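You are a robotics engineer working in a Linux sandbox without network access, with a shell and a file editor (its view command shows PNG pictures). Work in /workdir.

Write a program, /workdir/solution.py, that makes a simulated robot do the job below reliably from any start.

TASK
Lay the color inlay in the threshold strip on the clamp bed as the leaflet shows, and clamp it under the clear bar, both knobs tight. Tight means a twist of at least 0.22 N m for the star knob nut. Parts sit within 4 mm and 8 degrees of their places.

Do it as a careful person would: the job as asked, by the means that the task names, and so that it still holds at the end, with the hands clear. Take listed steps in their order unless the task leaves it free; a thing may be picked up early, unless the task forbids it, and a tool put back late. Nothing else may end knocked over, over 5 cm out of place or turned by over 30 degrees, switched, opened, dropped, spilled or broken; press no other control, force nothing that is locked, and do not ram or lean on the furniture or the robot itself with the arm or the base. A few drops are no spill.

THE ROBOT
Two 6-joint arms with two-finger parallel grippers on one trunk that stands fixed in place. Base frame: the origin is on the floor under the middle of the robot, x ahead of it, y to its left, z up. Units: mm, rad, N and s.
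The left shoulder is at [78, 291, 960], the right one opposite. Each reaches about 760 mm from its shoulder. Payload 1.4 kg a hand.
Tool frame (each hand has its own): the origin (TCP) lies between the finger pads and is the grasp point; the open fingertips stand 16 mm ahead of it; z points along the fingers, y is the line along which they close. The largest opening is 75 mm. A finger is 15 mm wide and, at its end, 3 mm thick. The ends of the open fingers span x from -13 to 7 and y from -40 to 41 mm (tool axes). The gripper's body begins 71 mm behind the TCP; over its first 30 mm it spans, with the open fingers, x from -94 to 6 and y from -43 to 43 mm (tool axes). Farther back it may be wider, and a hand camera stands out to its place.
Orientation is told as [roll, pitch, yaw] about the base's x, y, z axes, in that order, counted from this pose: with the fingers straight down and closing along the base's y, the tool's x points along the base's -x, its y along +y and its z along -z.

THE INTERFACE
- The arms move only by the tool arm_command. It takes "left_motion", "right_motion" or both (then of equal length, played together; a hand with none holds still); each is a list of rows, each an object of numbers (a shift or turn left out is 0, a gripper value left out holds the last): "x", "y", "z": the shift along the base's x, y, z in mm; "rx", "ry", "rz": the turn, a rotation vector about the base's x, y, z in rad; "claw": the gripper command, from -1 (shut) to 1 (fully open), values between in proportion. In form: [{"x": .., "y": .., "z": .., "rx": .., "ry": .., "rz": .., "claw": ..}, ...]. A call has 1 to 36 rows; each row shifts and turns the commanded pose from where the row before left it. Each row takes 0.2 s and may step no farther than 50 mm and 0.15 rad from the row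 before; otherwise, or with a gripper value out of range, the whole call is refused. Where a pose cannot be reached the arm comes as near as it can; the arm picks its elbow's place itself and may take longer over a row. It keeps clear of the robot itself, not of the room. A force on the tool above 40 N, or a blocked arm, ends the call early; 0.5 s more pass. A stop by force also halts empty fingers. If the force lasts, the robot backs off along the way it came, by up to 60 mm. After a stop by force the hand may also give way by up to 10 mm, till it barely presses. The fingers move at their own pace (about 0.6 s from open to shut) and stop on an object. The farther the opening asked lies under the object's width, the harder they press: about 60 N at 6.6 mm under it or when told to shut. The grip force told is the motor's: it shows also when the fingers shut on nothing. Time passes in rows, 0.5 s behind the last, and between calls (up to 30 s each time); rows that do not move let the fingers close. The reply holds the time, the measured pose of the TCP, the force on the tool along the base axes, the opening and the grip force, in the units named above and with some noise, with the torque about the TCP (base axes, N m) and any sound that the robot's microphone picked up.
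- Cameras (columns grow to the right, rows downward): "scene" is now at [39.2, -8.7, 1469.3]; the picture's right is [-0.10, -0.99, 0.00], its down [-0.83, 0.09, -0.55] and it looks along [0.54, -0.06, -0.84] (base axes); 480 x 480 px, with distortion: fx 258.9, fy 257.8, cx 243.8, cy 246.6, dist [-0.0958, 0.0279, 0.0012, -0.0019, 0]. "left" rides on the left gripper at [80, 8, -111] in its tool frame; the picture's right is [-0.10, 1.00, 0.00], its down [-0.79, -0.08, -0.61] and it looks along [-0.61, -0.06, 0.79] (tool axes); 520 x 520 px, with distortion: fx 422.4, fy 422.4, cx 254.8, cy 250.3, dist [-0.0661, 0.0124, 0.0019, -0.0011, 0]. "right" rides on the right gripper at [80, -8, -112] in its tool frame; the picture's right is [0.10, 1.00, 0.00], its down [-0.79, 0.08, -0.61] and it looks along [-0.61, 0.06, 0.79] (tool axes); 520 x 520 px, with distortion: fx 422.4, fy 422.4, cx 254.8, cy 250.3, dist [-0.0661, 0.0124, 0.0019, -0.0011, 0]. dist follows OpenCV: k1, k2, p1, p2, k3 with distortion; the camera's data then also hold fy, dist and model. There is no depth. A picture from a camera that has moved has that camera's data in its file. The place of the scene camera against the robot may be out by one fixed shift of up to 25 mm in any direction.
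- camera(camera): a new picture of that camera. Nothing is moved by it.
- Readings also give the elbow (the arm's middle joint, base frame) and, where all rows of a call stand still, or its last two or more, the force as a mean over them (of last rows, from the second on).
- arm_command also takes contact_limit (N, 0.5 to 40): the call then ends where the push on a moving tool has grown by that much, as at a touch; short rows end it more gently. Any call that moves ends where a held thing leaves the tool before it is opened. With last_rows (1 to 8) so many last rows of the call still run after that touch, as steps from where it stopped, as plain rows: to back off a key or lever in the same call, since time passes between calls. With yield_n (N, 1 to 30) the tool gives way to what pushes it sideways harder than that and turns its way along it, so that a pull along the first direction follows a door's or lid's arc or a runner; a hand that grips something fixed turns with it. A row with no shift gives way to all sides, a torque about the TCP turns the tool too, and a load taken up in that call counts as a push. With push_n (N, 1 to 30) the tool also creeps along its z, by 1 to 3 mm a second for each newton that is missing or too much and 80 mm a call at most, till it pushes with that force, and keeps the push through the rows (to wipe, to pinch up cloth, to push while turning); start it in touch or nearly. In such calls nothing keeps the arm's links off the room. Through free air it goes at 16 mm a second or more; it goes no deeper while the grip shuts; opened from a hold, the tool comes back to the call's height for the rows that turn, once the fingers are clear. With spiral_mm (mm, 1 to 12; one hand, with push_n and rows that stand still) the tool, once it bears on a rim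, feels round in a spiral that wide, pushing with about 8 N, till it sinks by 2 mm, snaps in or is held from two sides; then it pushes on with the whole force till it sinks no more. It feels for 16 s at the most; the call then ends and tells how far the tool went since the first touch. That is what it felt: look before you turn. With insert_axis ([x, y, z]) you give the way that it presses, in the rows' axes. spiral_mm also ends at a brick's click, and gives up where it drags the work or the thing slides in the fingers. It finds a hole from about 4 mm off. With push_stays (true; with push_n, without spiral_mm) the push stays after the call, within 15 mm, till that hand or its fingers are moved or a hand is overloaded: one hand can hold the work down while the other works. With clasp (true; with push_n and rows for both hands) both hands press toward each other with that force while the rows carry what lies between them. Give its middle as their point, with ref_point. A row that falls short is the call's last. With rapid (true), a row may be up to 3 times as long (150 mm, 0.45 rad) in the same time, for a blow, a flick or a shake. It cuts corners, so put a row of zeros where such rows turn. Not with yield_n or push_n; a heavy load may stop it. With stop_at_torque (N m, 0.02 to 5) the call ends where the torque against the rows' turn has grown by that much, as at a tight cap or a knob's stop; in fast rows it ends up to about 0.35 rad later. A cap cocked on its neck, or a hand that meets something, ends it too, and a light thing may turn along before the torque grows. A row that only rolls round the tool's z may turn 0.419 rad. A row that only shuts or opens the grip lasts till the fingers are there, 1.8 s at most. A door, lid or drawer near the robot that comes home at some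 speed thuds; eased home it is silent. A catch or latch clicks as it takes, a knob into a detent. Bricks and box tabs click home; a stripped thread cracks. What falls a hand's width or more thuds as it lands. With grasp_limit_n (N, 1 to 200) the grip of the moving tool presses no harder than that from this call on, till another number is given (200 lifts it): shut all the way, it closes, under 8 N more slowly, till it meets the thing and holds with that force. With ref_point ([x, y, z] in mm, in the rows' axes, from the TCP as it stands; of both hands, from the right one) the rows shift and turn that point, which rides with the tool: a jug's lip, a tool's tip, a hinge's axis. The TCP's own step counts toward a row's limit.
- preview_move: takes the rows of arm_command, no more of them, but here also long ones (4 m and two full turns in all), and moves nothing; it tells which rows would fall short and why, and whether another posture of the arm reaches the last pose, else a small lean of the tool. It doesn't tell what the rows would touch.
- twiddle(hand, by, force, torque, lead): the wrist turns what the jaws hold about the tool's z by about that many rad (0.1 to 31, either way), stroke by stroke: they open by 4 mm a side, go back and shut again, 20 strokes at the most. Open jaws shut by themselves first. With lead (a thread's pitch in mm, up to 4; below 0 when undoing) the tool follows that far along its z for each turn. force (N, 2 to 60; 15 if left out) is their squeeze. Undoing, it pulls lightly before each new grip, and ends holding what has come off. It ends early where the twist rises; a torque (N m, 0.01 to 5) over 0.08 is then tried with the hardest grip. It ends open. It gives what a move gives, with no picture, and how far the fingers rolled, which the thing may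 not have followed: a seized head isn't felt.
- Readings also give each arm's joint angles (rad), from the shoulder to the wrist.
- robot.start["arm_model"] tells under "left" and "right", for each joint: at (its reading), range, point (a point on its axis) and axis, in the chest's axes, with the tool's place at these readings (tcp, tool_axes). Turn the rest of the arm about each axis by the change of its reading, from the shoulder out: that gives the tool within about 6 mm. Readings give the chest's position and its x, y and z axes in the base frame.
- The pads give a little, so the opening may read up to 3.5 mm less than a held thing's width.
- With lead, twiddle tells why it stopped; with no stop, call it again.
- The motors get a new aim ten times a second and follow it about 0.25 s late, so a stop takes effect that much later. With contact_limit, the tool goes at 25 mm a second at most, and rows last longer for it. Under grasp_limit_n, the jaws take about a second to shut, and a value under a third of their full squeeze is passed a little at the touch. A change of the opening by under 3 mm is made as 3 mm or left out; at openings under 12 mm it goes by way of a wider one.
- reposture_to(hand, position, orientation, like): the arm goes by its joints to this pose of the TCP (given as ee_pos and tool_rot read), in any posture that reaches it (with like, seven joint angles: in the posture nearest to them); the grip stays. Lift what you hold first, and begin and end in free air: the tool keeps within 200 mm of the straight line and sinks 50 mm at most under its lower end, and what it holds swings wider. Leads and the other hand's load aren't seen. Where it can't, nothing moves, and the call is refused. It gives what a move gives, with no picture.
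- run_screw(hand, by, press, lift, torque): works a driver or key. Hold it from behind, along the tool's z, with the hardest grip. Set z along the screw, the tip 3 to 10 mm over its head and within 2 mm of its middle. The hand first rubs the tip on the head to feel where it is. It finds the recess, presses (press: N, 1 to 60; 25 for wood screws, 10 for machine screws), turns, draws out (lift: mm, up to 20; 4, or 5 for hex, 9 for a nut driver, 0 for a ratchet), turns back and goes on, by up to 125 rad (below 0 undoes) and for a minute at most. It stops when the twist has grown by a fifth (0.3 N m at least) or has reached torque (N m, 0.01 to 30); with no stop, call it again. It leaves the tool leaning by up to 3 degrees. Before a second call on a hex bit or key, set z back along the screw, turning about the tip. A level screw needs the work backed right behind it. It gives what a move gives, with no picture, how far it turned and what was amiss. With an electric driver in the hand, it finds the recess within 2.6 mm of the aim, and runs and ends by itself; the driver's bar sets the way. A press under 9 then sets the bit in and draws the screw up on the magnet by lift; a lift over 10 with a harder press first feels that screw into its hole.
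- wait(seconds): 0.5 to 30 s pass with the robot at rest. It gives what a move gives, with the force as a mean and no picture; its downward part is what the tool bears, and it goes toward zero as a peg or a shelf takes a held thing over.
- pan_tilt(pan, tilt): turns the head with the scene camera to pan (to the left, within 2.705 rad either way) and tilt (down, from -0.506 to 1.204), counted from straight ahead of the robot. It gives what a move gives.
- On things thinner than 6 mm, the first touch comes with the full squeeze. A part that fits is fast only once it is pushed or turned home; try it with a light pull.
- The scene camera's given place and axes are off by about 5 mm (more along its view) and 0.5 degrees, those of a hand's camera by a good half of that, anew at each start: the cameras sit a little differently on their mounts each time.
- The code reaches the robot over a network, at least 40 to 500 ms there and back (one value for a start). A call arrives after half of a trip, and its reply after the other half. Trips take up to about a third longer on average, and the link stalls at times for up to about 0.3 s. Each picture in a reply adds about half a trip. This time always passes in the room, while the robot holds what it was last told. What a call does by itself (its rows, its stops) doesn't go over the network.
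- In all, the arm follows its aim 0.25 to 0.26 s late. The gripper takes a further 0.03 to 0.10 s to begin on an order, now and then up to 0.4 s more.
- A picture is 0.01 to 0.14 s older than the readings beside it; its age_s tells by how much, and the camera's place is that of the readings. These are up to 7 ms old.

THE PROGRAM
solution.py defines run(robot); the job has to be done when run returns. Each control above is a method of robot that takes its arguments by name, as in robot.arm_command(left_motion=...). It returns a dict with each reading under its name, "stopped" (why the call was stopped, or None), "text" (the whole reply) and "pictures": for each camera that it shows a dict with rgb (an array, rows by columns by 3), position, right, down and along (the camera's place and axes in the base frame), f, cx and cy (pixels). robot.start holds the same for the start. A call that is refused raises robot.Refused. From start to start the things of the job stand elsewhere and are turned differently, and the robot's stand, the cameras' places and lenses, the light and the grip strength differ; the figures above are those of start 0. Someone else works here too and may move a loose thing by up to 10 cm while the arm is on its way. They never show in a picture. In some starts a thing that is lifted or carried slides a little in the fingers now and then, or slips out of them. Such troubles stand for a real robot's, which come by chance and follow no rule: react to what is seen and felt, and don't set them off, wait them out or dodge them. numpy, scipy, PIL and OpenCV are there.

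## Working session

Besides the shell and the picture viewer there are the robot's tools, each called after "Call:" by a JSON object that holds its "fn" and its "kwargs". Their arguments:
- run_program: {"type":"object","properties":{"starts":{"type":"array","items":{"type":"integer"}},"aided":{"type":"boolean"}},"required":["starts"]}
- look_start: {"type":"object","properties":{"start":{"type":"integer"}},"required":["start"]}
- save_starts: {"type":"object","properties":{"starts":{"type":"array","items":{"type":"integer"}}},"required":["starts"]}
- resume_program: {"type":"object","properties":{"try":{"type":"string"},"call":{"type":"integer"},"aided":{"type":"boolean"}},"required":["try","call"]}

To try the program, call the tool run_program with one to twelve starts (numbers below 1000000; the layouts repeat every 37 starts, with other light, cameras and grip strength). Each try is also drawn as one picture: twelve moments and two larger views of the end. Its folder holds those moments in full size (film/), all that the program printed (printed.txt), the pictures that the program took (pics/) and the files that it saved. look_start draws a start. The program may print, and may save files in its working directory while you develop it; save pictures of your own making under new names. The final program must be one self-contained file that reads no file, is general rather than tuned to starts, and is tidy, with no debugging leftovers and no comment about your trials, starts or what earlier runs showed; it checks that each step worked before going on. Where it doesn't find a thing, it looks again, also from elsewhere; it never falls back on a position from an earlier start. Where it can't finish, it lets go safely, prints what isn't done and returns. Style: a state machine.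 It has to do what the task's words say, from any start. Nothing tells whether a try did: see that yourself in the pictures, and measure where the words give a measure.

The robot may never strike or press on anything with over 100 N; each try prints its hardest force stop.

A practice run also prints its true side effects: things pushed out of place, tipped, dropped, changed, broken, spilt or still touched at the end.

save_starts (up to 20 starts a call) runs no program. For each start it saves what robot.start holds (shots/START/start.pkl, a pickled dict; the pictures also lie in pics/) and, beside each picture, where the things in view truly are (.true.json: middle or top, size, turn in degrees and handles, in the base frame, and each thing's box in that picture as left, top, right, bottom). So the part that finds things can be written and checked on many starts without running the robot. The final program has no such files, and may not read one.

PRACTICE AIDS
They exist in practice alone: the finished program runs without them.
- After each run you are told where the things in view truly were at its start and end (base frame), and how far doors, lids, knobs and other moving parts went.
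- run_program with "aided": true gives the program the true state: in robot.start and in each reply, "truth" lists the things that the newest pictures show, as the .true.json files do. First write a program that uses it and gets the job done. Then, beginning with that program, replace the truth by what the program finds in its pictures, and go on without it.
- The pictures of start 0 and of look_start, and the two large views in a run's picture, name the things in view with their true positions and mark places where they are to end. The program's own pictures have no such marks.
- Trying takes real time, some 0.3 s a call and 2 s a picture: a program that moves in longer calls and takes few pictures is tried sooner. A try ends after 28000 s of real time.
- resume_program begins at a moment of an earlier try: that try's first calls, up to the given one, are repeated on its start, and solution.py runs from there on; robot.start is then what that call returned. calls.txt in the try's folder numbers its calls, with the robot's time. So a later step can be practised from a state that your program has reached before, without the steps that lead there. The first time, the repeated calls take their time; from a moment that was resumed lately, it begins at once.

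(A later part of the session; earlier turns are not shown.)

Call:
{"fn": "run_program", "kwargs": {"starts": [111,78,79,82,83,87,56,57,58,59,60,63]}}

```text
start 111: the program ran to its end; ended at 2818 s after 1183 calls; force stops 0; side effects: none; picture: runs/048_start111/film.png
truly, at the start (base frame, mm): grooved threshold strip middle [418.0, -133.0, 758.0], turned 84.0 degrees; blue inlay piece middle [563.0, 237.0, 758.0], turned 37.0 degrees; blue inlay piece middle [561.0, -391.0, 758.0], turned -163.0 degrees; brown inlay piece middle [637.0, -390.0, 758.0], turned -166.0 degrees; brown inlay piece middle [374.0, -342.0, 750.0], turned 48.0 degrees; green inlay piece middle [467.0, -441.0, 758.0], turned 116.0 degrees; green inlay piece middle [408.0, 228.0, 758.0], turned -170.0 degrees; pink inlay piece middle [644.0, 197.0, 758.0], turned -41.0 degrees; pink inlay piece middle [418.0, 326.0, 758.0], turned 1.0 degrees; black inlay piece middle [481.0, 301.0, 758.0], turned -128.0 degrees; black inlay piece middle [497.0, -344.0, 758.0], turned -97.0 degrees; clear pressure bar middle [721.0, -102.0, 755.0], turned 106.0 degrees; star knob nut middle [433.0, 172.0, 763.0], turned -160.0 degrees; star knob nut middle [601.0, -285.0, 763.0], turned -172.0 degrees; inlay parts board middle [547.0, -70.0, 746.0], turned -90.0 degrees; inlay clamp bed middle [567.0, -70.0, 782.0], turned -90.0 degrees
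truly, at the end (base frame, mm): grooved threshold strip middle [566.0, -69.0, 778.0], turned 90.0 degrees; blue inlay piece middle [566.0, -56.0, 787.0], turned -91.0 degrees; blue inlay piece middle [566.0, -81.0, 787.0], turned -91.0 degrees; brown inlay piece middle [566.0, -106.0, 787.0], turned -90.0 degrees; brown inlay piece middle [566.0, -32.0, 787.0], turned 88.0 degrees; green inlay piece middle [566.0, -130.0, 787.0], turned -90.0 degrees; green inlay piece middle [565.0, -8.0, 787.0], turned 90.0 degrees; pink inlay piece middle [565.0, 16.0, 787.0], turned -90.0 degrees; pink inlay piece middle [566.0, -154.0, 787.0], turned 90.0 degrees; black inlay piece middle [566.0, 36.0, 787.0], turned 90.0 degrees; black inlay piece middle [566.0, -175.0, 787.0], turned -90.0 degrees; clear pressure bar middle [567.0, -71.0, 799.0], turned 90.0 degrees; star knob nut middle [566.0, 82.0, 817.0], turned 97.0 degrees; star knob nut middle [566.0, -222.0, 817.0], turned 58.0 degrees
The inlay is laid and clamped.

start 78: the program ran to its end; ended at 2390 s after 1054 calls; force stops 0; side effects: none; picture: runs/048_start78/film.png
truly, at the start (base frame, mm): grooved threshold strip middle [258.0, -49.0, 758.0], turned 96.0 degrees; blue inlay piece middle [252.0, 296.0, 758.0], turned 8.0 degrees; blue inlay piece middle [358.0, -499.0, 746.0], turned -15.0 degrees; brown inlay piece middle [425.0, -305.0, 758.0], turned 155.0 degrees; brown inlay piece middle [503.0, -394.0, 758.0], turned 75.0 degrees; green inlay piece middle [442.0, 234.0, 758.0], turned -112.0 degrees; pink inlay piece middle [466.0, 305.0, 758.0], turned 112.0 degrees; pink inlay piece middle [327.0, 169.0, 758.0], turned -36.0 degrees; black inlay piece middle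 [386.0, 326.0, 758.0], turned -52.0 degrees; black inlay piece middle [322.0, -363.0, 758.0], turned 138.0 degrees; clear pressure bar middle [578.0, 71.0, 755.0], turned 72.0 degrees; star knob nut middle [412.0, 173.0, 763.0], turned -76.0 degrees; star knob nut middle [413.0, -391.0, 763.0], turned -113.0 degrees; inlay clamp bed middle [417.0, -70.0, 782.0], turned -90.0 degrees; inlay parts board middle [397.0, -70.0, 746.0], turned -90.0 degrees
truly, at the end (base frame, mm): grooved threshold strip middle [417.0, -70.0, 778.0], turned 90.0 degrees; blue inlay piece middle [417.0, -57.0, 787.0], turned -91.0 degrees; blue inlay piece middle [417.0, -83.0, 787.0], turned 88.0 degrees; brown inlay piece middle [417.0, -32.0, 787.0], turned 90.0 degrees; brown inlay piece middle [416.0, -108.0, 787.0], turned -90.0 degrees; green inlay piece middle [417.0, -131.0, 787.0], turned -90.0 degrees; green inlay piece middle [416.0, -8.0, 787.0], turned 90.0 degrees; pink inlay piece middle [416.0, -154.0, 787.0], turned 90.0 degrees; pink inlay piece middle [417.0, 15.0, 787.0], turned -90.0 degrees; black inlay piece middle [417.0, 36.0, 787.0], turned 90.0 degrees; black inlay piece middle [416.0, -175.0, 787.0], turned -90.0 degrees; clear pressure bar middle [418.0, -69.0, 799.0], turned 90.0 degrees; star knob nut middle [418.0, 83.0, 817.0], turned -129.0 degrees; star knob nut middle [416.0, -221.0, 817.0], turned 79.0 degrees; towel middle [583.0, 455.0, 763.0], its own corners [[664.0, 477.0, 761.0], [506.0, 523.0, 745.0], [493.0, 442.0, 745.0], [663.0, 393.0, 779.0]], 23% lying open; towel tub middle [582.0, 458.0, 770.0], turned -90.0 degrees
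The inlay is laid and clamped.

start 79: the program ran to its end; ended at 2593 s after 1098 calls; force stops 0; side effects: none; picture: runs/048_start79/film.png
truly, at the start (base frame, mm): grooved threshold strip middle [338.0, 91.0, 757.0], turned 90.0 degrees; blue inlay piece middle [428.0, 342.0, 758.0], turned -26.0 degrees; blue inlay piece middle [574.0, -265.0, 758.0], turned -108.0 degrees; brown inlay piece middle [446.0, -298.0, 758.0], turned -145.0 degrees; brown inlay piece middle [509.0, -241.0, 758.0], turned -178.0 degrees; green inlay piece middle [381.0, -132.0, 758.0], turned 78.0 degrees; green inlay piece middle [609.0, 323.0, 758.0], turned 34.0 degrees; pink inlay piece middle [535.0, 474.0, 758.0], turned -86.0 degrees; pink inlay piece middle [471.0, 485.0, 756.0], turned -110.0 degrees; black inlay piece middle [510.0, 303.0, 758.0], turned 70.0 degrees; black inlay piece middle [330.0, -362.0, 746.0], turned 77.0 degrees; clear pressure bar middle [617.0, 80.0, 758.0], turned -90.0 degrees; star knob nut middle [590.0, -197.0, 763.0], turned 148.0 degrees; inlay clamp bed middle [517.0, 80.0, 782.0], turned -90.0 degrees; inlay parts board middle [497.0, 80.0, 746.0], turned -90.0 degrees; folded crew t-shirt middle [521.0, -709.0, 769.0], turned -89.0 degrees
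truly, at the end (base frame, mm): grooved threshold strip middle [516.0, 80.0, 778.0], turned 90.0 degrees; blue inlay piece middle [516.0, 93.0, 787.0], turned -90.0 degrees; blue inlay piece middle [517.0, 67.0, 787.0], turned -90.0 degrees; brown inlay piece middle [517.0, 43.0, 787.0], turned -90.0 degrees; brown inlay piece middle [516.0, 118.0, 787.0], turned 89.0 degrees; green inlay piece middle [517.0, 19.0, 787.0], turned -90.0 degrees; green inlay piece middle [516.0, 142.0, 787.0], turned 90.0 degrees; pink inlay piece middle [516.0, 165.0, 787.0], turned -90.0 degrees; pink inlay piece middle [517.0, -4.0, 787.0], turned 90.0 degrees; black inlay piece middle [517.0, 186.0, 787.0], turned 90.0 degrees; black inlay piece middle [517.0, -25.0, 787.0], turned -90.0 degrees; clear pressure bar middle [517.0, 79.0, 799.0], turned -90.0 degrees; star knob nut middle [516.0, 232.0, 817.0], turned -24.0 degrees; star knob nut middle [516.0, -72.0, 817.0], turned 17.0 degrees; folded crew t-shirt middle [521.0, -709.0, 769.0], turned -89.0 degrees; folded crew t-shirt middle [538.0, -704.0, 749.0], turned -91.0 degrees
The inlay is laid and clamped.

start 82: the program ran to its end; ended at 2191 s after 1000 calls; force stops 0; side effects: none; picture: runs/048_start82/film.png
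truly, at the start (base frame, mm): grooved threshold strip middle [352.0, -20.0, 758.0], turned -90.0 degrees; blue inlay piece middle [337.0, 210.0, 758.0], turned -80.0 degrees; blue inlay piece middle [576.0, -235.0, 758.0], turned -79.0 degrees; brown inlay piece middle [306.0, -367.0, 758.0], turned 86.0 degrees; brown inlay piece middle [464.0, -446.0, 746.0], turned 26.0 degrees; green inlay piece middle [285.0, -222.0, 755.0], turned 130.0 degrees; green inlay piece middle [434.0, 210.0, 758.0], turned -137.0 degrees; pink inlay piece middle [555.0, 213.0, 758.0], turned 21.0 degrees; pink inlay piece middle [325.0, 315.0, 758.0], turned 124.0 degrees; black inlay piece middle [351.0, 392.0, 753.0], turned 168.0 degrees; black inlay piece middle [322.0, -450.0, 746.0], turned 75.0 degrees; clear pressure bar middle [635.0, -136.0, 746.0], turned -91.0 degrees; star knob nut middle [478.0, 320.0, 763.0], turned 137.0 degrees; star knob nut middle [278.0, -295.0, 752.0], turned 136.0 degrees; inlay clamp bed middle [467.0, -20.0, 782.0], turned -90.0 degrees; inlay parts board middle [447.0, -20.0, 746.0], turned -90.0 degrees
truly, at the end (base frame, mm): grooved threshold strip middle [467.0, -20.0, 778.0], turned -90.0 degrees; blue inlay piece middle [467.0, -5.0, 787.0], turned -91.0 degrees; blue inlay piece middle [467.0, -33.0, 787.0], turned -89.0 degrees; brown inlay piece middle [467.0, 18.0, 787.0], turned 90.0 degrees; brown inlay piece middle [467.0, -58.0, 787.0], turned -90.0 degrees; green inlay piece middle [467.0, -81.0, 787.0], turned -90.0 degrees; green inlay piece middle [467.0, 42.0, 787.0], turned 90.0 degrees; pink inlay piece middle [467.0, 65.0, 787.0], turned -90.0 degrees; pink inlay piece middle [467.0, -105.0, 787.0], turned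 90.0 degrees; black inlay piece middle [467.0, 86.0, 787.0], turned 90.0 degrees; black inlay piece middle [467.0, -125.0, 787.0], turned -90.0 degrees; clear pressure bar middle [468.0, -20.0, 799.0], turned -90.0 degrees; star knob nut middle [467.0, 133.0, 817.0], turned 27.0 degrees; star knob nut middle [467.0, -171.0, 817.0], turned -78.0 degrees; folded crew t-shirt middle [471.0, -809.0, 769.0], turned -89.0 degrees
The inlay is laid and clamped.

start 83: the program ran to its end; ended at 2582 s after 1295 calls; force stops 0; side effects: none; picture: runs/048_start83/film.png
truly, at the start (base frame, mm): grooved threshold strip middle [432.0, -58.0, 758.0], turned -80.0 degrees; blue inlay piece middle [574.0, 330.0, 758.0], turned -115.0 degrees; blue inlay piece middle [543.0, -324.0, 758.0], turned 3.0 degrees; brown inlay piece middle [612.0, -340.0, 758.0], turned 84.0 degrees; brown inlay piece middle [372.0, -395.0, 751.0], turned 107.0 degrees; green inlay piece middle [473.0, -398.0, 758.0], turned 121.0 degrees; green inlay piece middle [431.0, 317.0, 758.0], turned 180.0 degrees; pink inlay piece middle [445.0, 392.0, 754.0], turned 29.0 degrees; pink inlay piece middle [660.0, 315.0, 758.0], turned -128.0 degrees; black inlay piece middle [619.0, 243.0, 758.0], turned -127.0 degrees; black inlay piece middle [437.0, -312.0, 758.0], turned -86.0 degrees; clear pressure bar middle [703.0, -180.0, 758.0], turned -104.0 degrees; star knob nut middle [438.0, 243.0, 763.0], turned -67.0 degrees; star knob nut middle [448.0, -249.0, 763.0], turned 6.0 degrees
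truly, at the end (base frame, mm): grooved threshold strip middle [566.0, -20.0, 778.0], turned -90.0 degrees; blue inlay piece middle [566.0, -10.0, 787.0], turned -90.0 degrees; blue inlay piece middle [566.0, -34.0, 787.0], turned 90.0 degrees; brown inlay piece middle [566.0, 13.0, 787.0], turned 90.0 degrees; brown inlay piece middle [566.0, -58.0, 787.0], turned -90.0 degrees; green inlay piece middle [567.0, -81.0, 787.0], turned -90.0 degrees; green inlay piece middle [566.0, 37.0, 787.0], turned 90.0 degrees; pink inlay piece middle [567.0, -105.0, 787.0], turned -90.0 degrees; pink inlay piece middle [566.0, 64.0, 787.0], turned 88.0 degrees; black inlay piece middle [567.0, 86.0, 787.0], turned 90.0 degrees; black inlay piece middle [566.0, -125.0, 787.0], turned -90.0 degrees; clear pressure bar middle [567.0, -21.0, 799.0], turned -90.0 degrees; star knob nut middle [567.0, 132.0, 817.0], turned -174.0 degrees; star knob nut middle [566.0, -172.0, 817.0], turned -63.0 degrees
The inlay is laid and clamped.

start 87: the program ran to its end; ended at 2151 s after 888 calls; force stops 0; side effects: none; picture: runs/048_start87/film.png
truly, at the start (base frame, mm): grooved threshold strip middle [311.0, -104.0, 758.0], turned 89.0 degrees; blue inlay piece middle [406.0, 168.0, 758.0], turned -62.0 degrees; blue inlay piece middle [278.0, -499.0, 753.0], turned 113.0 degrees; brown inlay piece middle [573.0, -415.0, 758.0], turned 138.0 degrees; green inlay piece middle [303.0, -361.0, 758.0], turned 134.0 degrees; green inlay piece middle [508.0, 288.0, 754.0], turned 93.0 degrees; pink inlay piece middle [493.0, 185.0, 758.0], turned -26.0 degrees; pink inlay piece middle [299.0, 250.0, 758.0], turned 106.0 degrees; black inlay piece middle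 [407.0, 104.0, 758.0], turned -173.0 degrees; clear pressure bar middle [597.0, -110.0, 758.0], turned -94.0 degrees; star knob nut middle [404.0, 253.0, 763.0], turned 124.0 degrees; star knob nut middle [330.0, -562.0, 751.0], turned -26.0 degrees; inlay clamp bed middle [467.0, -120.0, 782.0], turned -90.0 degrees; inlay parts board middle [447.0, -120.0, 746.0], turned -90.0 degrees
truly, at the end (base frame, mm): grooved threshold strip middle [467.0, -120.0, 778.0], turned 90.0 degrees; blue inlay piece middle [467.0, -107.0, 787.0], turned 88.0 degrees; blue inlay piece middle [468.0, -132.0, 787.0], turned -90.0 degrees; brown inlay piece middle [467.0, -158.0, 787.0], turned -90.0 degrees; brown inlay piece middle [467.0, -83.0, 787.0], turned 89.0 degrees; green inlay piece middle [467.0, -181.0, 787.0], turned -90.0 degrees; green inlay piece middle [467.0, -59.0, 787.0], turned 90.0 degrees; pink inlay piece middle [467.0, -35.0, 787.0], turned -90.0 degrees; pink inlay piece middle [467.0, -205.0, 787.0], turned -90.0 degrees; black inlay piece middle [468.0, -15.0, 787.0], turned 90.0 degrees; black inlay piece middle [467.0, -225.0, 787.0], turned -90.0 degrees; clear pressure bar middle [468.0, -119.0, 799.0], turned -90.0 degrees; star knob nut middle [468.0, 33.0, 817.0], turned -14.0 degrees; star knob nut middle [467.0, -271.0, 817.0], turned -152.0 degrees
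The inlay is laid and clamped.

start 56: the program ran to its end; ended at 2300 s after 1020 calls; force stops 0; side effects: none; picture: runs/048_start56/film.png
truly, at the start (base frame, mm): grooved threshold strip middle [402.0, -70.0, 758.0], turned -90.0 degrees; blue inlay piece middle [564.0, 248.0, 758.0], turned -106.0 degrees; blue inlay piece middle [423.0, -359.0, 758.0], turned -37.0 degrees; brown inlay piece middle [518.0, -330.0, 758.0], turned 89.0 degrees; brown inlay piece middle [411.0, -270.0, 758.0], turned -45.0 degrees; green inlay piece middle [326.0, -365.0, 750.0], turned -9.0 degrees; green inlay piece middle [403.0, 342.0, 746.0], turned -65.0 degrees; pink inlay piece middle [451.0, 284.0, 758.0], turned 132.0 degrees; pink inlay piece middle [525.0, 315.0, 758.0], turned 98.0 degrees; black inlay piece middle [610.0, 158.0, 758.0], turned -178.0 degrees; black inlay piece middle [349.0, -463.0, 758.0], turned 108.0 degrees; clear pressure bar middle [645.0, -87.0, 758.0], turned 89.0 degrees; star knob nut middle [446.0, 183.0, 763.0], turned 171.0 degrees; star knob nut middle [467.0, -418.0, 763.0], turned -170.0 degrees; inlay parts board middle [497.0, -70.0, 746.0], turned -90.0 degrees; inlay clamp bed middle [517.0, -70.0, 782.0], turned -90.0 degrees
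truly, at the end (base frame, mm): grooved threshold strip middle [516.0, -70.0, 778.0], turned 90.0 degrees; blue inlay piece middle [517.0, -57.0, 787.0], turned 90.0 degrees; blue inlay piece middle [517.0, -82.0, 787.0], turned -92.0 degrees; brown inlay piece middle [516.0, -107.0, 787.0], turned -90.0 degrees; brown inlay piece middle [516.0, -32.0, 787.0], turned 88.0 degrees; green inlay piece middle [517.0, -131.0, 787.0], turned -90.0 degrees; green inlay piece middle [516.0, -8.0, 787.0], turned 90.0 degrees; pink inlay piece middle [517.0, 15.0, 787.0], turned -90.0 degrees; pink inlay piece middle [517.0, -155.0, 787.0], turned 90.0 degrees; black inlay piece middle [517.0, 36.0, 787.0], turned 90.0 degrees; black inlay piece middle [516.0, -175.0, 787.0], turned -90.0 degrees; clear pressure bar middle [518.0, -70.0, 799.0], turned -90.0 degrees; star knob nut middle [517.0, 83.0, 817.0], turned 174.0 degrees; star knob nut middle [517.0, -221.0, 817.0], turned -103.0 degrees
The inlay is laid and clamped.

start 57: the program ran to its end; ended at 2572 s after 1227 calls; force stops 0; side effects: none; picture: runs/048_start57/film.png
truly, at the start (base frame, mm): grooved threshold strip middle [452.0, -120.0, 758.0], turned -90.0 degrees; blue inlay piece middle [437.0, 110.0, 758.0], turned -80.0 degrees; blue inlay piece middle [486.0, -340.0, 758.0], turned -119.0 degrees; brown inlay piece middle [468.0, -573.0, 746.0], turned -61.0 degrees; brown inlay piece middle [668.0, -395.0, 758.0], turned -160.0 degrees; green inlay piece middle [471.0, -474.0, 758.0], turned -107.0 degrees; green inlay piece middle [500.0, 184.0, 758.0], turned -119.0 degrees; pink inlay piece middle [584.0, 238.0, 758.0], turned -108.0 degrees; pink inlay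 piece middle [401.0, 211.0, 758.0], turned 6.0 degrees; black inlay piece middle [521.0, 305.0, 746.0], turned -68.0 degrees; black inlay piece middle [544.0, -362.0, 758.0], turned -66.0 degrees; clear pressure bar middle [721.0, -182.0, 756.0], turned -109.0 degrees; star knob nut middle [635.0, 131.0, 763.0], turned 99.0 degrees; star knob nut middle [529.0, -491.0, 763.0], turned 57.0 degrees
truly, at the end (base frame, mm): grooved threshold strip middle [567.0, -120.0, 778.0], turned -90.0 degrees; blue inlay piece middle [567.0, -107.0, 787.0], turned -91.0 degrees; blue inlay piece middle [567.0, -131.0, 787.0], turned -91.0 degrees; brown inlay piece middle [567.0, -157.0, 787.0], turned -90.0 degrees; brown inlay piece middle [567.0, -82.0, 787.0], turned 90.0 degrees; green inlay piece middle [567.0, -181.0, 787.0], turned -90.0 degrees; green inlay piece middle [567.0, -59.0, 787.0], turned 90.0 degrees; pink inlay piece middle [567.0, -205.0, 787.0], turned -90.0 degrees; pink inlay piece middle [567.0, -35.0, 787.0], turned -90.0 degrees; black inlay piece middle [568.0, -15.0, 787.0], turned 90.0 degrees; black inlay piece middle [567.0, -225.0, 787.0], turned -90.0 degrees; clear pressure bar middle [567.0, -120.0, 799.0], turned -90.0 degrees; star knob nut middle [567.0, 32.0, 817.0], turned -23.0 degrees; star knob nut middle [566.0, -272.0, 817.0], turned -14.0 degrees
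The inlay is laid and clamped.

start 58: the program ran to its end; ended at 1986 s after 810 calls; force stops 0; side effects: none; picture: runs/048_start58/film.png
truly, at the start (base frame, mm): grooved threshold strip middle [285.0, -102.0, 758.0], turned 93.0 degrees; blue inlay piece middle [266.0, 285.0, 758.0], turned 20.0 degrees; blue inlay piece middle [408.0, -363.0, 758.0], turned -143.0 degrees; brown inlay piece middle [422.0, -232.0, 758.0], turned -33.0 degrees; brown inlay piece middle [350.0, -400.0, 758.0], turned 73.0 degrees; green inlay piece middle [233.0, -395.0, 753.0], turned -129.0 degrees; green inlay piece middle [419.0, 304.0, 758.0], turned -103.0 degrees; pink inlay piece middle [387.0, 228.0, 758.0], turned -21.0 degrees; pink inlay piece middle [283.0, 368.0, 758.0], turned 46.0 degrees; black inlay piece middle [360.0, 317.0, 758.0], turned 152.0 degrees; black inlay piece middle [257.0, -454.0, 746.0], turned 153.0 degrees; clear pressure bar middle [547.0, -53.0, 758.0], turned 96.0 degrees; star knob nut middle [507.0, 262.0, 763.0], turned -115.0 degrees; star knob nut middle [530.0, -292.0, 763.0], turned 49.0 degrees; inlay clamp bed middle [417.0, -20.0, 782.0], turned -90.0 degrees; inlay parts board middle [397.0, -20.0, 746.0], turned -90.0 degrees
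truly, at the end (base frame, mm): grooved threshold strip middle [417.0, -20.0, 778.0], turned 90.0 degrees; blue inlay piece middle [416.0, -8.0, 787.0], turned -92.0 degrees; blue inlay piece middle [416.0, -32.0, 787.0], turned -91.0 degrees; brown inlay piece middle [416.0, 18.0, 787.0], turned 90.0 degrees; brown inlay piece middle [416.0, -58.0, 787.0], turned -90.0 degrees; green inlay piece middle [417.0, -81.0, 787.0], turned -90.0 degrees; green inlay piece middle [416.0, 42.0, 787.0], turned 90.0 degrees; pink inlay piece middle [416.0, 65.0, 787.0], turned -90.0 degrees; pink inlay piece middle [417.0, -105.0, 787.0], turned -90.0 degrees; black inlay piece middle [417.0, 86.0, 787.0], turned 90.0 degrees; black inlay piece middle [416.0, -125.0, 787.0], turned -90.0 degrees; clear pressure bar middle [418.0, -19.0, 799.0], turned 90.0 degrees; star knob nut middle [417.0, 132.0, 817.0], turned 142.0 degrees; star knob nut middle [417.0, -172.0, 817.0], turned 165.0 degrees; folded crew t-shirt middle [421.0, -809.0, 769.0], turned -89.0 degrees; folded crew t-shirt middle [438.0, -804.0, 749.0], turned -91.0 degrees
The inlay is laid and clamped.

start 59: the program ran to its end; ended at 2106 s after 847 calls; force stops 0; side effects: none; picture: runs/048_start59/film.png
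truly, at the start (base frame, mm): grooved threshold strip middle [352.0, -20.0, 758.0], turned -90.0 degrees; blue inlay piece middle [453.0, 321.0, 758.0], turned 165.0 degrees; blue inlay piece middle [303.0, -231.0, 758.0], turned -125.0 degrees; brown inlay piece middle [440.0, -245.0, 758.0], turned -27.0 degrees; brown inlay piece middle [277.0, -358.0, 746.0], turned 90.0 degrees; green inlay piece middle [488.0, -373.0, 758.0], turned -9.0 degrees; green inlay piece middle [405.0, 393.0, 752.0], turned -176.0 degrees; pink inlay piece middle [528.0, 318.0, 758.0], turned -176.0 degrees; pink inlay piece middle [330.0, 338.0, 758.0], turned 112.0 degrees; black inlay piece middle [389.0, 273.0, 758.0], turned 98.0 degrees; black inlay piece middle [481.0, -452.0, 746.0], turned -156.0 degrees; clear pressure bar middle [567.0, -20.0, 758.0], turned -90.0 degrees; star knob nut middle [437.0, 211.0, 763.0], turned -125.0 degrees; star knob nut middle [476.0, -315.0, 763.0], turned 19.0 degrees; inlay parts board middle [447.0, -20.0, 746.0], turned -90.0 degrees; inlay clamp bed middle [467.0, -20.0, 782.0], turned -90.0 degrees
truly, at the end (base frame, mm): grooved threshold strip middle [466.0, -20.0, 778.0], turned -90.0 degrees; blue inlay piece middle [466.0, -32.0, 787.0], turned 90.0 degrees; blue inlay piece middle [467.0, -6.0, 787.0], turned -90.0 degrees; brown inlay piece middle [466.0, 18.0, 787.0], turned 90.0 degrees; brown inlay piece middle [466.0, -58.0, 787.0], turned -90.0 degrees; green inlay piece middle [467.0, -81.0, 787.0], turned -90.0 degrees; green inlay piece middle [466.0, 41.0, 787.0], turned 90.0 degrees; pink inlay piece middle [467.0, 65.0, 787.0], turned 90.0 degrees; pink inlay piece middle [467.0, -105.0, 787.0], turned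 90.0 degrees; black inlay piece middle [467.0, 85.0, 787.0], turned 90.0 degrees; black inlay piece middle [466.0, -125.0, 787.0], turned -90.0 degrees; clear pressure bar middle [468.0, -19.0, 799.0], turned -90.0 degrees; star knob nut middle [467.0, 133.0, 817.0], turned 21.0 degrees; star knob nut middle [467.0, -171.0, 817.0], turned -95.0 degrees
The inlay is laid and clamped.

start 60: the program ran to its end; ended at 2209 s after 898 calls; force stops 0; side effects: none; picture: runs/048_start60/film.png
truly, at the start (base frame, mm): grooved threshold strip middle [325.0, 9.0, 758.0], turned -101.0 degrees; blue inlay piece middle [337.0, 260.0, 758.0], turned -80.0 degrees; blue inlay piece middle [504.0, -277.0, 758.0], turned -84.0 degrees; brown inlay piece middle [339.0, -246.0, 758.0], turned -25.0 degrees; brown inlay piece middle [451.0, -351.0, 758.0], turned -179.0 degrees; green inlay piece middle [623.0, -182.0, 746.0], turned -14.0 degrees; green inlay piece middle [368.0, 416.0, 758.0], turned -96.0 degrees; pink inlay piece middle [370.0, 324.0, 758.0], turned -37.0 degrees; black inlay piece middle [471.0, 264.0, 758.0], turned 27.0 degrees; black inlay piece middle [421.0, -186.0, 758.0], turned 93.0 degrees; clear pressure bar middle [616.0, 109.0, 756.0], turned 113.0 degrees; star knob nut middle [548.0, 311.0, 763.0], turned -95.0 degrees; star knob nut middle [368.0, -393.0, 751.0], turned -22.0 degrees; inlay clamp bed middle [467.0, 30.0, 782.0], turned -90.0 degrees; inlay parts board middle [447.0, 30.0, 746.0], turned -90.0 degrees; folded crew t-shirt middle [471.0, -759.0, 769.0], turned -89.0 degrees
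truly, at the end (base frame, mm): grooved threshold strip middle [467.0, 31.0, 778.0], turned -90.0 degrees; blue inlay piece middle [467.0, 44.0, 787.0], turned -91.0 degrees; blue inlay piece middle [467.0, 17.0, 787.0], turned -91.0 degrees; brown inlay piece middle [467.0, 69.0, 787.0], turned 90.0 degrees; brown inlay piece middle [467.0, -7.0, 787.0], turned -90.0 degrees; green inlay piece middle [467.0, -30.0, 787.0], turned -90.0 degrees; green inlay piece middle [467.0, 93.0, 787.0], turned 90.0 degrees; pink inlay piece middle [467.0, -54.0, 787.0], turned -90.0 degrees; pink inlay piece middle [467.0, 116.0, 787.0], turned -90.0 degrees; black inlay piece middle [468.0, 137.0, 787.0], turned 90.0 degrees; black inlay piece middle [467.0, -74.0, 787.0], turned -90.0 degrees; clear pressure bar middle [468.0, 30.0, 799.0], turned 90.0 degrees; star knob nut middle [468.0, 183.0, 817.0], turned -158.0 degrees; star knob nut middle [467.0, -121.0, 817.0], turned -79.0 degrees; folded crew t-shirt middle [471.0, -759.0, 769.0], turned -89.0 degrees; folded crew t-shirt middle [488.0, -754.0, 749.0], turned -91.0 degrees
The inlay is laid and clamped.

start 63: the program ran to its end; ended at 2203 s after 965 calls; force stops 0; side effects: none; picture: runs/048_start63/film.png
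truly, at the start (base frame, mm): grooved threshold strip middle [352.0, 80.0, 758.0], turned -90.0 degrees; blue inlay piece middle [331.0, 352.0, 758.0], turned 62.0 degrees; blue inlay piece middle [335.0, -353.0, 746.0], turned 81.0 degrees; brown inlay piece middle [601.0, -125.0, 758.0], turned -152.0 degrees; brown inlay piece middle [308.0, -121.0, 758.0], turned -1.0 degrees; green inlay piece middle [527.0, -233.0, 758.0], turned -18.0 degrees; green inlay piece middle [541.0, 325.0, 758.0], turned 173.0 degrees; pink inlay piece middle [415.0, 506.0, 751.0], turned 162.0 degrees; pink inlay piece middle [297.0, 424.0, 758.0], turned 150.0 degrees; black inlay piece middle [430.0, 368.0, 758.0], turned -92.0 degrees; black inlay piece middle [457.0, -306.0, 758.0], turned 92.0 degrees; clear pressure bar middle [608.0, 101.0, 756.0], turned -93.0 degrees; star knob nut middle [321.0, 498.0, 752.0], turned 130.0 degrees; star knob nut middle [279.0, -208.0, 752.0], turned 51.0 degrees; inlay clamp bed middle [467.0, 80.0, 782.0], turned -90.0 degrees; inlay parts board middle [447.0, 80.0, 746.0], turned -90.0 degrees
truly, at the end (base frame, mm): grooved threshold strip middle [467.0, 81.0, 778.0], turned -90.0 degrees; blue inlay piece middle [467.0, 94.0, 787.0], turned -91.0 degrees; blue inlay piece middle [467.0, 68.0, 787.0], turned -92.0 degrees; brown inlay piece middle [467.0, 43.0, 787.0], turned -90.0 degrees; brown inlay piece middle [467.0, 119.0, 787.0], turned 90.0 degrees; green inlay piece middle [467.0, 20.0, 787.0], turned -90.0 degrees; green inlay piece middle [467.0, 142.0, 787.0], turned 90.0 degrees; pink inlay piece middle [467.0, -4.0, 787.0], turned 90.0 degrees; pink inlay piece middle [468.0, 165.0, 787.0], turned 90.0 degrees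; black inlay piece middle [468.0, 186.0, 787.0], turned 90.0 degrees; black inlay piece middle [467.0, -25.0, 787.0], turned -90.0 degrees; clear pressure bar middle [468.0, 81.0, 799.0], turned -90.0 degrees; star knob nut middle [468.0, 232.0, 817.0], turned -39.0 degrees; star knob nut middle [467.0, -72.0, 817.0], turned -140.0 degrees; folded crew t-shirt middle [471.0, -709.0, 769.0], turned -89.0 degrees; folded crew t-shirt middle [488.0, -704.0, 749.0], turned -91.0 degrees
The inlay is laid and clamped.
```

```bash
cd /workdir && for s in 111 78 79 82 83 87 56 57 58 59 60 63; do echo "== $s"; grep -E 'SETBACK|STOPPED|CRASH|TEXT' runs/048_start$s/dbg.txt | cut -c1-170 | head -12; done; ls runs/048_start83; cat runs/048_start83/printed.txt | head
```

```text
== 111
SETBACK the grip on the black piece missed
   STOPPED stopped in row 4 (left hand): the torque grew by the amount asked; the commanded pose is now the measured one
   STOPPED stopped in row 20 (left hand): the torque grew by the amount asked; the commanded pose is now the measured one
== 78
SETBACK the grip on the bar missed
SETBACK the bar is not where it was
SETBACK the bar does not lie in its place
   STOPPED stopped in row 11 (right hand): the torque grew by the amount asked; the commanded pose is now the measured one
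   STOPPED stopped in row 4 (right hand): the torque grew by the amount asked; the commanded pose is now the measured one
   STOPPED stopped in row 6 (right hand): the torque grew by the amount asked; the commanded pose is now the measured one
   STOPPED stopped in row 12 (right hand): the torque grew by the amount asked; the commanded pose is now the measured one
   STOPPED stopped in row 5 (left hand): the torque grew by the amount asked; the commanded pose is now the measured one
   STOPPED stopped in row 5 (right hand): the torque grew by the amount asked; the commanded pose is now the measured one
== 79
SETBACK the black piece is not where it was
   STOPPED stopped in row 4 (left hand): the torque grew by the amount asked; the commanded pose is now the measured one
   STOPPED stopped in row 5 (right hand): the torque grew by the amount asked; the commanded pose is now the measured one
== 82
SETBACK the pink piece is not where it was
   STOPPED stopped in row 9 (right hand): the torque grew by the amount asked; the commanded pose is now the measured one
   STOPPED stopped in row 6 (right hand): the torque grew by the amount asked; the commanded pose is now the measured one
   STOPPED stopped in row 4 (left hand): the torque grew by the amount asked; the commanded pose is now the measured one
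   STOPPED stopped in row 4 (left hand): the torque grew by the amount asked; the commanded pose is now the measured one
== 83
   STOPPED stopped in row 4 (right hand): the torque grew by the amount asked; the commanded pose is now the measured one
   STOPPED stopped in row 4 (right hand): the torque grew by the amount asked; the commanded pose is now the measured one
== 87
   STOPPED stopped in row 24 (right hand): the torque grew by the amount asked; the commanded pose is now the measured one
   STOPPED stopped in row 17 (right hand): the torque grew by the amount asked; the commanded pose is now the measured one
   STOPPED stopped in row 20 (right hand): the torque grew by the amount asked; the commanded pose is now the measured one
   STOPPED stopped in row 4 (right hand): the torque grew by the amount asked; the commanded pose is now the measured one
   STOPPED stopped in row 4 (right hand): the torque grew by the amount asked; the commanded pose is now the measured one
   STOPPED stopped in row 4 (right hand): the torque grew by the amount asked; the commanded pose is now the measured one
   STOPPED stopped in row 4 (left hand): the torque grew by the amount asked; the commanded pose is now the measured one
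== 56
   STOPPED stopped in row 28 (right hand): the torque grew by the amount asked; the commanded pose is now the measured one
   STOPPED stopped in row 16 (right hand): the torque grew by the amount asked; the commanded pose is now the measured one
   STOPPED stopped in row 7 (right hand): the torque grew by the amount asked; the commanded pose is now the measured one
   STOPPED stopped in row 14 (right hand): the held thing left the tool; the commanded pose is now the measured one
   STOPPED stopped in row 22 (left hand): the torque grew by the amount asked; the commanded pose is now the measured one
   STOPPED stopped in row 4 (left hand): the torque grew by the amount asked; the commanded pose is now the measured one
== 57
   STOPPED stopped in row 3 (right hand): the torque grew by the amount asked; the commanded pose is now the measured one
   STOPPED stopped in row 27 (left hand): the torque grew by the amount asked; the commanded pose is now the measured one
   STOPPED stopped in row 8 (left hand): the torque grew by the amount asked; the commanded pose is now the measured one
   STOPPED stopped in row 7 (left hand): the torque grew by the amount asked; the commanded pose is now the measured one
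== 58
   STOPPED stopped in row 13 (right hand): the torque grew by the amount asked; the commanded pose is now the measured one
   STOPPED stopped in row 12 (right hand): the torque grew by the amount asked; the commanded pose is now the measured one
   STOPPED stopped in row 25 (left hand): the torque grew by the amount asked; the commanded pose is now the measured one
   STOPPED stopped in row 33 (right hand): the torque grew by the amount asked; the commanded pose is now the measured one
== 59
SETBACK no grip on the brown piece is in reach
SETBACK the knob is not where it was
   STOPPED stopped in row 33 (right hand): the torque grew by the amount asked; the commanded pose is now the measured one
   STOPPED stopped in row 10 (right hand): the torque grew by the amount asked; the commanded pose is now the measured one
   STOPPED stopped in row 8 (right hand): the torque grew by the amount asked; the commanded pose is now the measured one
   STOPPED stopped in row 14 (left hand): the torque grew by the amount asked; the commanded pose is now the measured one
   STOPPED stopped in row 21 (right hand): the torque grew by the amount asked; the commanded pose is now the measured one
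== 60
SETBACK the bar is not where it was
SETBACK the grip on the bar missed
SETBACK the bar is not where it was
   STOPPED stopped in row 30 (right hand): the torque grew by the amount asked; the commanded pose is now the measured one
   STOPPED stopped in row 28 (right hand): the torque grew by the amount asked; the commanded pose is now the measured one
   STOPPED stopped in row 10 (right hand): the torque grew by the amount asked; the commanded pose is now the measured one
   STOPPED stopped in row 4 (right hand): the torque grew by the amount asked; the commanded pose is now the measured one
   STOPPED stopped in row 4 (right hand): the torque grew by the amount asked; the commanded pose is now the measured one
   STOPPED stopped in row 31 (left hand): the torque grew by the amount asked; the commanded pose is now the measured one
   STOPPED stopped in row 15 (left hand): the torque grew by the amount asked; the commanded pose is now the measured one
   STOPPED stopped in row 31 (left hand): the torque grew by the amount asked; the commanded pose is now the measured one
== 63
SETBACK the strip is not where it was
   STOPPED stopped in row 17 (right hand): the torque grew by the amount asked; the commanded pose is now the measured one
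   STOPPED stopped in row 19 (right hand): the torque grew by the amount asked; the commanded pose is now the measured one
   STOPPED stopped in row 6 (right hand): the torque grew by the amount asked; the commanded pose is now the measured one
   STOPPED stopped in row 29 (left hand): the torque grew by the amount asked; the commanded pose is now the measured one
   STOPPED stopped in row 22 (left hand): the torque grew by the amount asked; the commanded pose is now the measured one
   STOPPED stopped in row 10 (right hand): the torque grew by the amount asked; the commanded pose is now the measured one
calls.txt
dbg.txt
film
film.png
pics
printed.txt
snaps.pkl
solution.py
trace.pkl
views.pkl
The inlay is laid and clamped.
```

```bash
cd /workdir && diff -rq src bak/12; cat src/85_screw.py; grep -n "own_gap\|SLACK\|seats" src/40_things.py
```

```text
# ----------------------------------------------------------------- tightening

class Screw:
    """A knob on its stud, turned stroke by stroke by the hand that reaches round it best.

    FIRM is the twist asked for plus the arm's own friction and a margin. The grip is light enough to
    slip over the star before a twist could turn the whole board.
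    """

    OPENING, GRIP = 52.0, 24
    RISING, SNUG, FIRM = 0.2, 0.22, 0.45
    FEEL, SPIN, WRIST_GIVE = math.radians(30), math.radians(140), 1000 / STIFFNESS[-1]
    NEARLY_DOWN, ALL_BUT_DOWN, LOWEST = STUD_TOP - 4.8, STUD_TOP - 6.0, STUD_TOP - 11.0

    def __init__(self, bench, knob):
        self.bench, self.knob = bench, knob
        yaws, ways = degrees(0, 350, 10), []
        for arm in bench.arms:
            poses = np.swapaxes([self.hand(yaws, lean) for lean in range(len(LEANS))], 0, 1)
            cost = np.maximum(posture_cost(arm, poses), posture_cost(arm, shifted(poses, HOVER * UP)))
            cost += room_cost(clearance(poses, hand_points(arm, self.OPENING), bench.obstacles([knob])), 3)
            for steps, slowness in ((14, 0.0), (8, 1.5)):
                worst, swing = worst_within(cost, steps) + slowness, steps * yaws[1] / 2
                yaw, lean = np.unravel_index(worst.argmin(), worst.shape)
                ways.append((worst.min(), arm, lean, yaws[yaw] - swing, swing))
        cost, self.arm, self.lean, self.middle, self.swing = min(ways, key=lambda way: way[0])
        log("screw", self.arm.name, cost, np.degrees(LEANS[self.lean]), np.degrees(self.middle), np.degrees(self.swing))  #dbg
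        if not np.isfinite(cost):
            raise Setback("no hand reaches round the knob")
        self.yaw = self.middle

    @property
    def level(self):
        return self.knob.T[2, 3]

    def hand(self, yaw, lean=None):
        lean = self.lean if lean is None else lean
        star = pose(self.knob.T[:3, 3] + HUB_HEIGHT * UP, rot_z(yaw))
        return star @ pose(-FINGER_ENDS[lean], attitude(0, LEANS[lean]))

    def flat(self, sense):
        """The yaw at which the pads lie on the star's flats with most room to turn, clockwise for a sense of 1."""
        first = self.middle + sense * self.swing
        return first - sense * (sense * (first - heading(self.knob.T)) % KNOB.period)

    def swing_to(self, yaw, force=(0, 0, 0), pace=0.125, **options):
        self.arm.follow(self.hand(np.linspace(self.yaw, yaw, 2 + int(abs(yaw - self.yaw) / pace))), force, 2, **options)
        self.yaw = yaw

    def grip(self):
        self.arm.set_opening(0, self.GRIP)
        if not 31 < self.arm.opening < 41:
            self.knob.forget()
            raise Setback("the knob is not on its stud")

    def twist(self, angle, **options):
        """Turns the knob clockwise by up to the angle, gripping anew if need be. Returns how far, and any stop."""
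        arm, sense, stopped = self.arm, np.sign(angle), False
        if sense * (self.yaw - self.middle) < 0.04 - self.swing:
            arm.relax(self.OPENING)
            self.swing_to(self.flat(sense))
            arm.lag.learn(arm.aim - arm.q)
            if distance(arm.tool, self.hand(self.yaw))[0] > 2.5:
                arm.settle(self.hand(self.yaw), 2.5)
            self.grip()
        angle = sense * min(abs(angle), sense * (self.yaw - self.middle) + self.swing)
        try:
            self.swing_to(self.yaw - angle, -0.5 * UP, **options)
        except Stopped:
            angle, stopped = -offset(arm.tool, self.hand(self.yaw))[5], True
            self.yaw -= angle
        self.knob.T = screwed(self.knob.T, angle)
        log("  twist", self.level, np.degrees(self.yaw), show(offset(arm.tool, self.hand(self.yaw))), arm.moment[2], arm.opening)  #dbg
        return angle, stopped

    def turn_down(self, level, torque, back=0.0):
        """Turns the knob till it is down to the level or has borne the torque twice running, and then back by an angle.

        It is spun while it is high up, then turned slowly, and once it resists it is only nudged on.
        Returns whether it has borne the torque.
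        """
        bench, arm, self.yaw = self.bench, self.arm, self.flat(1)
        bench.use(arm)
        bench.travel(arm, shifted(self.hand(self.yaw), HOVER * UP), self.OPENING)
        bench.look(arm)
        arm.settle(shifted(self.hand(self.yaw), 14 * UP), 1.5)
        arm.settle(self.hand(self.yaw), 2.5)
        self.grip()
        borne, nudges = 0, 1
        for _ in range(300):
            if nudges:
                _, stopped = self.twist(self.WRIST_GIVE * np.clip(torque + 0.12 - arm.moment[2], 0.1, 0.45))
            elif self.level > self.ALL_BUT_DOWN:
                _, stopped = self.twist(self.SPIN)
            else:
                _, stopped = self.twist(self.FEEL, pace=0.018, stop_at_torque=self.RISING)
            borne = (borne + 1) * (arm.moment[2] > torque)
            nudges = 4 if stopped else max(nudges - 1, int(arm.moment[2] > self.RISING))
            if borne == 2 or self.level < level:
                break
        while back > 0.01:
            turned, stopped = self.twist(-back)
            back = 0 if stopped else back + turned
        arm.relax(self.OPENING)
        arm.move(shifted(self.hand(self.yaw), 2 * HOVER * UP))
        return borne == 2
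13:SLACK = GROOVE_SIZE[0] - 240 + 20 * JOINT
95:        self.own_gap = (GROOVE_SIZE[0] - 240) / 2 + 2 * JOINT * (middle + 120) / 24
96:        seat = pose((middle - self.own_gap, 0, GROOVE_FLOOR))
97:        self.seats = [seat, HALF_TURN @ seat]
```

```bash
cd /workdir && sed -n 1,110p src/40_things.py; grep -E 'STATE (ADJUST|INSPECT|LAY)|lies|  set|  gap' runs/048_start83/dbg.txt | cut -c1-140 | tail -75
```

```text
# ----------------------------------------------------------------- the things of the job
# The bench frame has the base's axes, and its origin on the board under the middle of the bed.
# Each thing's own frame has its length along x and its origin in the middle of its underside.

BOARD_HEIGHT, TABLE = 752.0, -12.0
BED_TOP, STUD_TOP, STUD_PLACE, STUD_RADIUS = 20.0, 60.3, 152.3, 4.0
STRIP_SIZE, GROOVE_SIZE = (264.0, 56.0, 12.0), (241.4, 30.6, 3.0)
GROOVE_FLOOR = STRIP_SIZE[2] - GROOVE_SIZE[2]
BAR_SIZE = (336.0, 34.0, 12.0)
PIECE_WIDTH, PIECE_HEIGHT, JOINT = 29.6, 12.1, 0.2
SLACK = GROOVE_SIZE[0] - 240 + 20 * JOINT
KNOB_HEIGHT, HUB_HEIGHT, HUB_RADIUS, LOBE_RADIUS, PITCH = 23.0, 11.3, 9.7, 19.4, 1.25
ACROSS = pose(R=rot_z(-math.pi / 2))
HALF_TURN = pose(R=rot_z(math.pi))

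BED = Solid(box(92.5, 340.8, 3.4, BED_TOP - 1.8), 4.0, fillet=1.8)
BOARD = Solid(np.add(box(310.0, 800.0, TABLE, 0.0), (-20, 0, 0)), 6.0)
PINS = [Solid(lathe([(4, BED_TOP), (4, BED_TOP + 4.5), (2, BED_TOP + 7.8)], centre), 1.5)
        for centre in [(0, 136.9), (0, -136.9), *itertools.product((-32.7, 32.7), (-95.2, 95.2))]]
STUDS = [Solid(lathe([(STUD_RADIUS, BED_TOP), (STUD_RADIUS, STUD_TOP - 1.5), (3, STUD_TOP)], (0, y)), 2.0)
         for y in (STUD_PLACE, -STUD_PLACE)]

# The leaflet's pattern, in the order of laying: for the left half of the groove, each piece's
# middle and the ends of its far and near sides. The right half is the same, turned half round.
PATTERN = [
    ("black", -105, (-15, 15), (-15, 3)),
    ("pink", -84, (-6, 18), (-18, 6)),
    ("green", -60, (-6, 6), (-18, 18)),
    ("brown", -36, (-18, 18), (-6, 6)),
    ("blue", -12, (-6, 18), (-18, 6)),
]

# Hues of level faces against the board's wood, and what is added on a side, over wood or table.
HUES = {
    "wood": (0, 0, -0.1), "shaded wood": (0.04, -0.12, -0.9), "table": (-0.15, 0.23, -0.15),
    "orange": (0.55, -0.4, -0.5), "white": (-0.13, 0.22, 0.3), "black": (-0.11, 0.21, -0.8),
    "pink": (0.1, 0.19, 0.0), "green": (-0.27, -0.12, -0.12), "brown": (0.2, -0.02, -0.45),
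    "blue": (-0.36, 0.46, -0.26),
}
SHADES = np.array([(0.15, -0.2, -0.85), (0.02, -0.03, -0.85)])
HUE_WEIGHTS = np.array([1.0, 1.0, 0.3])


Jaw = collections.namedtuple("Jaw", "axis centre half_height shifts skews fit_to_lay")


class Kind:
    """The shape and colour of a loose part, the ways in which it can lie and the ways to grip it."""

    def __init__(self, name, colour, solids, downs, period, jaws, force):
        self.name, self.colour, self.solids, self.period = name, colour, solids, period
        self.jaws, self.force = jaws, force
        self.corners = np.vstack([solid.corners for solid in solids])
        self.height = self.corners[:, 2].max()
        self.radius = np.linalg.norm(self.corners[:, :2], axis=1).max()
        self.long, self.middle = self.radius > 50, self.height / 2 * UP
        self.rim = np.vstack([self.corners, *(solid.points for solid in solids)])
        self.surface = np.vstack([self.corners[::1 + len(self.corners) // 20], self.rim[len(self.corners)::3]])
        self.edged, self.reversible = solids, False
        turns = np.cross(downs, -UP) + (1e-9, 0, 0)
        self.rests = rot_exp(unit(turns) * np.arccos(unit(downs) @ -UP)[:, None])
        ups = self.rests[:, 2]
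        self.crowns = self.middle + 0.9 * ups * (ups @ (self.corners - self.middle).T).max(axis=1, keepdims=True)

    def likeness(self, colours, wood):
        """From 0 to 1, how well the colours suit some face of this kind."""
        off, misfits = (hues(colours) - wood - HUES[self.colour]) * HUE_WEIGHTS, []
        for shade in SHADES * HUE_WEIGHTS:
            depth = np.clip(off @ shade / (shade @ shade), -0.2, 1.3)
            misfits.append(((off - depth[..., None] * shade) ** 2).sum(-1))
        return np.exp(-(np.minimum(*misfits) / 0.17 ** 2) ** 2)


class Piece(Kind):
    def __init__(self, colour, middle, far, near):
        half, level = PIECE_WIDTH / 2, PIECE_HEIGHT / 2
        outline = np.array([(far[0], half), (far[1], half), (near[1], -half), (near[0], -half)], float)
        outline[:, 0] += JOINT * np.array([1, -1, -1, 1])
        sides = unit((np.roll(outline, -1, axis=0) - outline) @ [(0, 1, 0), (-1, 0, 0)])
        period = math.pi if far[0] == -near[1] else math.tau
        centre = np.r_[max(far[0], near[0]) + min(far[1], near[1]), 0, 2 * level] / 2
        jaws = [Jaw(sides[0], centre, level, (-2.5, 0, 2.5), (0, 12, -12, 22, -22), True),
                Jaw(UP, centre, 12, (0,), (0, 15, -15, 30, -30), False)]
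        # Slanted sides would squeeze out of a grip, unless one pad lies flat and the other on the corner opposite.
        for k in (1,) if period == math.pi else (1, 3):
            depths = (outline[k] - outline) @ sides[k, :2]
            across = np.r_[outline[depths.argmax()], 0] + depths.max() / 2 * sides[k]
            jaws.append(Jaw(sides[k], 0.8 * across * (period > math.pi) + level * UP, level, (0,), (0, 12, -12), False))
        reversible = far[0] == -far[1] and near[0] == -near[1]
        solid = Solid(prism(outline, 0, PIECE_HEIGHT), 3.0)
        super().__init__(colour + " piece", colour, [solid], [-UP, *[UP] * (not reversible), *sides], period, jaws, 14)
        self.reversible = reversible
        self.own_gap = (GROOVE_SIZE[0] - 240) / 2 + 2 * JOINT * (middle + 120) / 24
        seat = pose((middle - self.own_gap, 0, GROOVE_FLOOR))
        self.seats = [seat, HALF_TURN @ seat]
        self.slant = (far[0] - near[0]) / (2 * half)


class Knob(Kind):
    def __init__(self):
        turns = degrees(-20, 20, 8)
        lobe = (LOBE_RADIUS - 1.9 + 1.9 * np.cos(6 * turns))[:, None] * np.stack([np.cos(turns), np.sin(turns)], axis=1)
        pair = np.array(prism([*lobe, *-lobe], HUB_HEIGHT, KNOB_HEIGHT - 1.1))
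        star = [Solid(pair @ rot_z(turn), 4.0, beyond=16.3) for turn in degrees(0, 120, 60)]
        hub = Solid(lathe([(HUB_RADIUS, 0), (HUB_RADIUS, KNOB_HEIGHT)], sides=12), 30.0)
        jaws = [Jaw(rot_z(turn)[:, 0], (HUB_HEIGHT + 2) * UP, 6, (0,), (0, 12, -12), True)
                for turn in degrees(30, 150, 60)]
        downs = [-UP, UP, (0, 1, 0), (0, 0.88, -0.47)]
STATE LAY ('strip', 0) call 42 t=99 cpu=22 rss=227
STATE LAY ('black piece', 0) call 74 t=168 cpu=27 rss=227
  gap 4.25 0.25 11.7 [-113.4    0.    42.5]
  set 0.63 [ 0.6 -0.2  0.1]
  lies 0.97 32 ratio 1.06 slide 0.7
STATE LAY ('black piece', 1) call 107 t=236 cpu=30 rss=227
  gap 4.25 0.25 11.7 [-113.3   -0.    44.2]
  set 0.44 [-0.4 -0.5 -0.3]
  lies 1.0 33 ratio 1.0 slide 0.6
STATE LAY ('pink piece', 0) call 138 t=291 cpu=34 rss=227
  gap 5.0 0.75 10.28 [  6.1   0.6 124.2]
  set 6.43 [ 6.4 -1.8  2.5]
  set 5.4 [ 5.4 -1.   1.2]
  set 5.23 [ 5.2 -0.6  1.2]
  lies 1.0 22 ratio 0.57 slide -0.04
STATE LAY ('pink piece', 1) call 210 t=431 cpu=41 rss=227
  gap 5.0 0.75 10.38 [-109.5    0.1   37.8]
  set 0.61 [-0.6 -0.3 -0.1]
  lies 0.94 32 ratio 1.0 slide 0.52
STATE LAY ('green piece', 0) call 265 t=538 cpu=46 rss=227
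  gap 4.5 0.0 10.89 [-105.9   -0.2    9.3]
  set -0.19 [-0.2 -0.7  1.4]
  lies 1.0 34 ratio 1.0 slide -0.11
STATE LAY ('green piece', 1) call 329 t=656 cpu=53 rss=227
  gap 5.0 0.75 10.41 [-110.8    0.7   37. ]
  set 0.76 [-0.8 -0.2 -0.1]
  lies 1.0 34 ratio 1.0 slide 0.18
STATE LAY ('brown piece', 0) call 379 t=751 cpu=59 rss=227
  gap 4.5 0.0 10.89 [112.7   1.5  25.5]
  set 1.39 [ 1.4 -0.3 -0.7]
  lies 1.0 34 ratio 0.78 slide 1.35
STATE LAY ('brown piece', 1) call 433 t=856 cpu=65 rss=227
  gap 4.5 0.25 10.72 [-110.3   -0.7   32.9]
  set 0.55 [-0.5 -0.3  0. ]
  lies 1.0 34 ratio 1.0 slide 0.2
STATE LAY ('blue piece', 0) call 484 t=952 cpu=71 rss=227
  gap 5.75 1.5 9.64 [-111.2   -1.3   22.9]
  set 1.14 [ 1.1  0.2 -0.5]
  lies 1.0 34 ratio 0.83 slide 0.13
STATE LAY ('blue piece', 1) call 534 t=1053 cpu=77 rss=227
  gap 2.75 0.25 2.33 [108.   -2.2  12.9]
  set 1.04 [-1.  -0.3 -0.7]
  lies 1.0 34 ratio 1.0 slide 0.2
STATE ADJUST ('blue piece', 1) call 554 t=1096 cpu=79 rss=227
  lies 1.0 34 ratio 1.0 slide 3.79
STATE ADJUST ('blue piece', 1) call 573 t=1123 cpu=80 rss=227
  lies 1.0 34 ratio 1.0 slide 4.23
STATE ADJUST ('blue piece', 1) call 589 t=1145 cpu=82 rss=227
  lies 1.0 34 ratio 1.0 slide 3.29
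STATE ADJUST ('blue piece', 1) call 606 t=1170 cpu=84 rss=227
  lies 1.0 34 ratio 0.83 slide 0.03
STATE ADJUST ('blue piece', 1) call 623 t=1195 cpu=87 rss=227
  lies 0.65 22 ratio 0.8 slide 2.65
STATE INSPECT ('blue piece', 1) call 642 t=1231 cpu=90 rss=227
  lies 1.0 41 ratio 0.73 slide 0.33
  lies 0.98 41 ratio 0.74 slide -0.02
  lies 0.95 40 ratio 0.76 slide -0.22
  lies 0.9 38 ratio 1.09 slide -0.22
  lies 0.95 40 ratio 0.9 slide 2.72
  lies 1.0 41 ratio 0.86 slide 0.6
  lies 0.98 41 ratio 0.82 slide 0.23
  lies 0.93 39 ratio 1.03 slide -0.05
  lies 0.98 41 ratio 0.75 slide 0.32
  lies 0.95 41 ratio 0.68 slide 3.47
STATE LAY ('bar', 0) call 704 t=1397 cpu=110 rss=227
STATE LAY ('knob', 0) call 742 t=1467 cpu=116 rss=227
STATE LAY ('knob', 1) call 771 t=1524 cpu=119 rss=227
```

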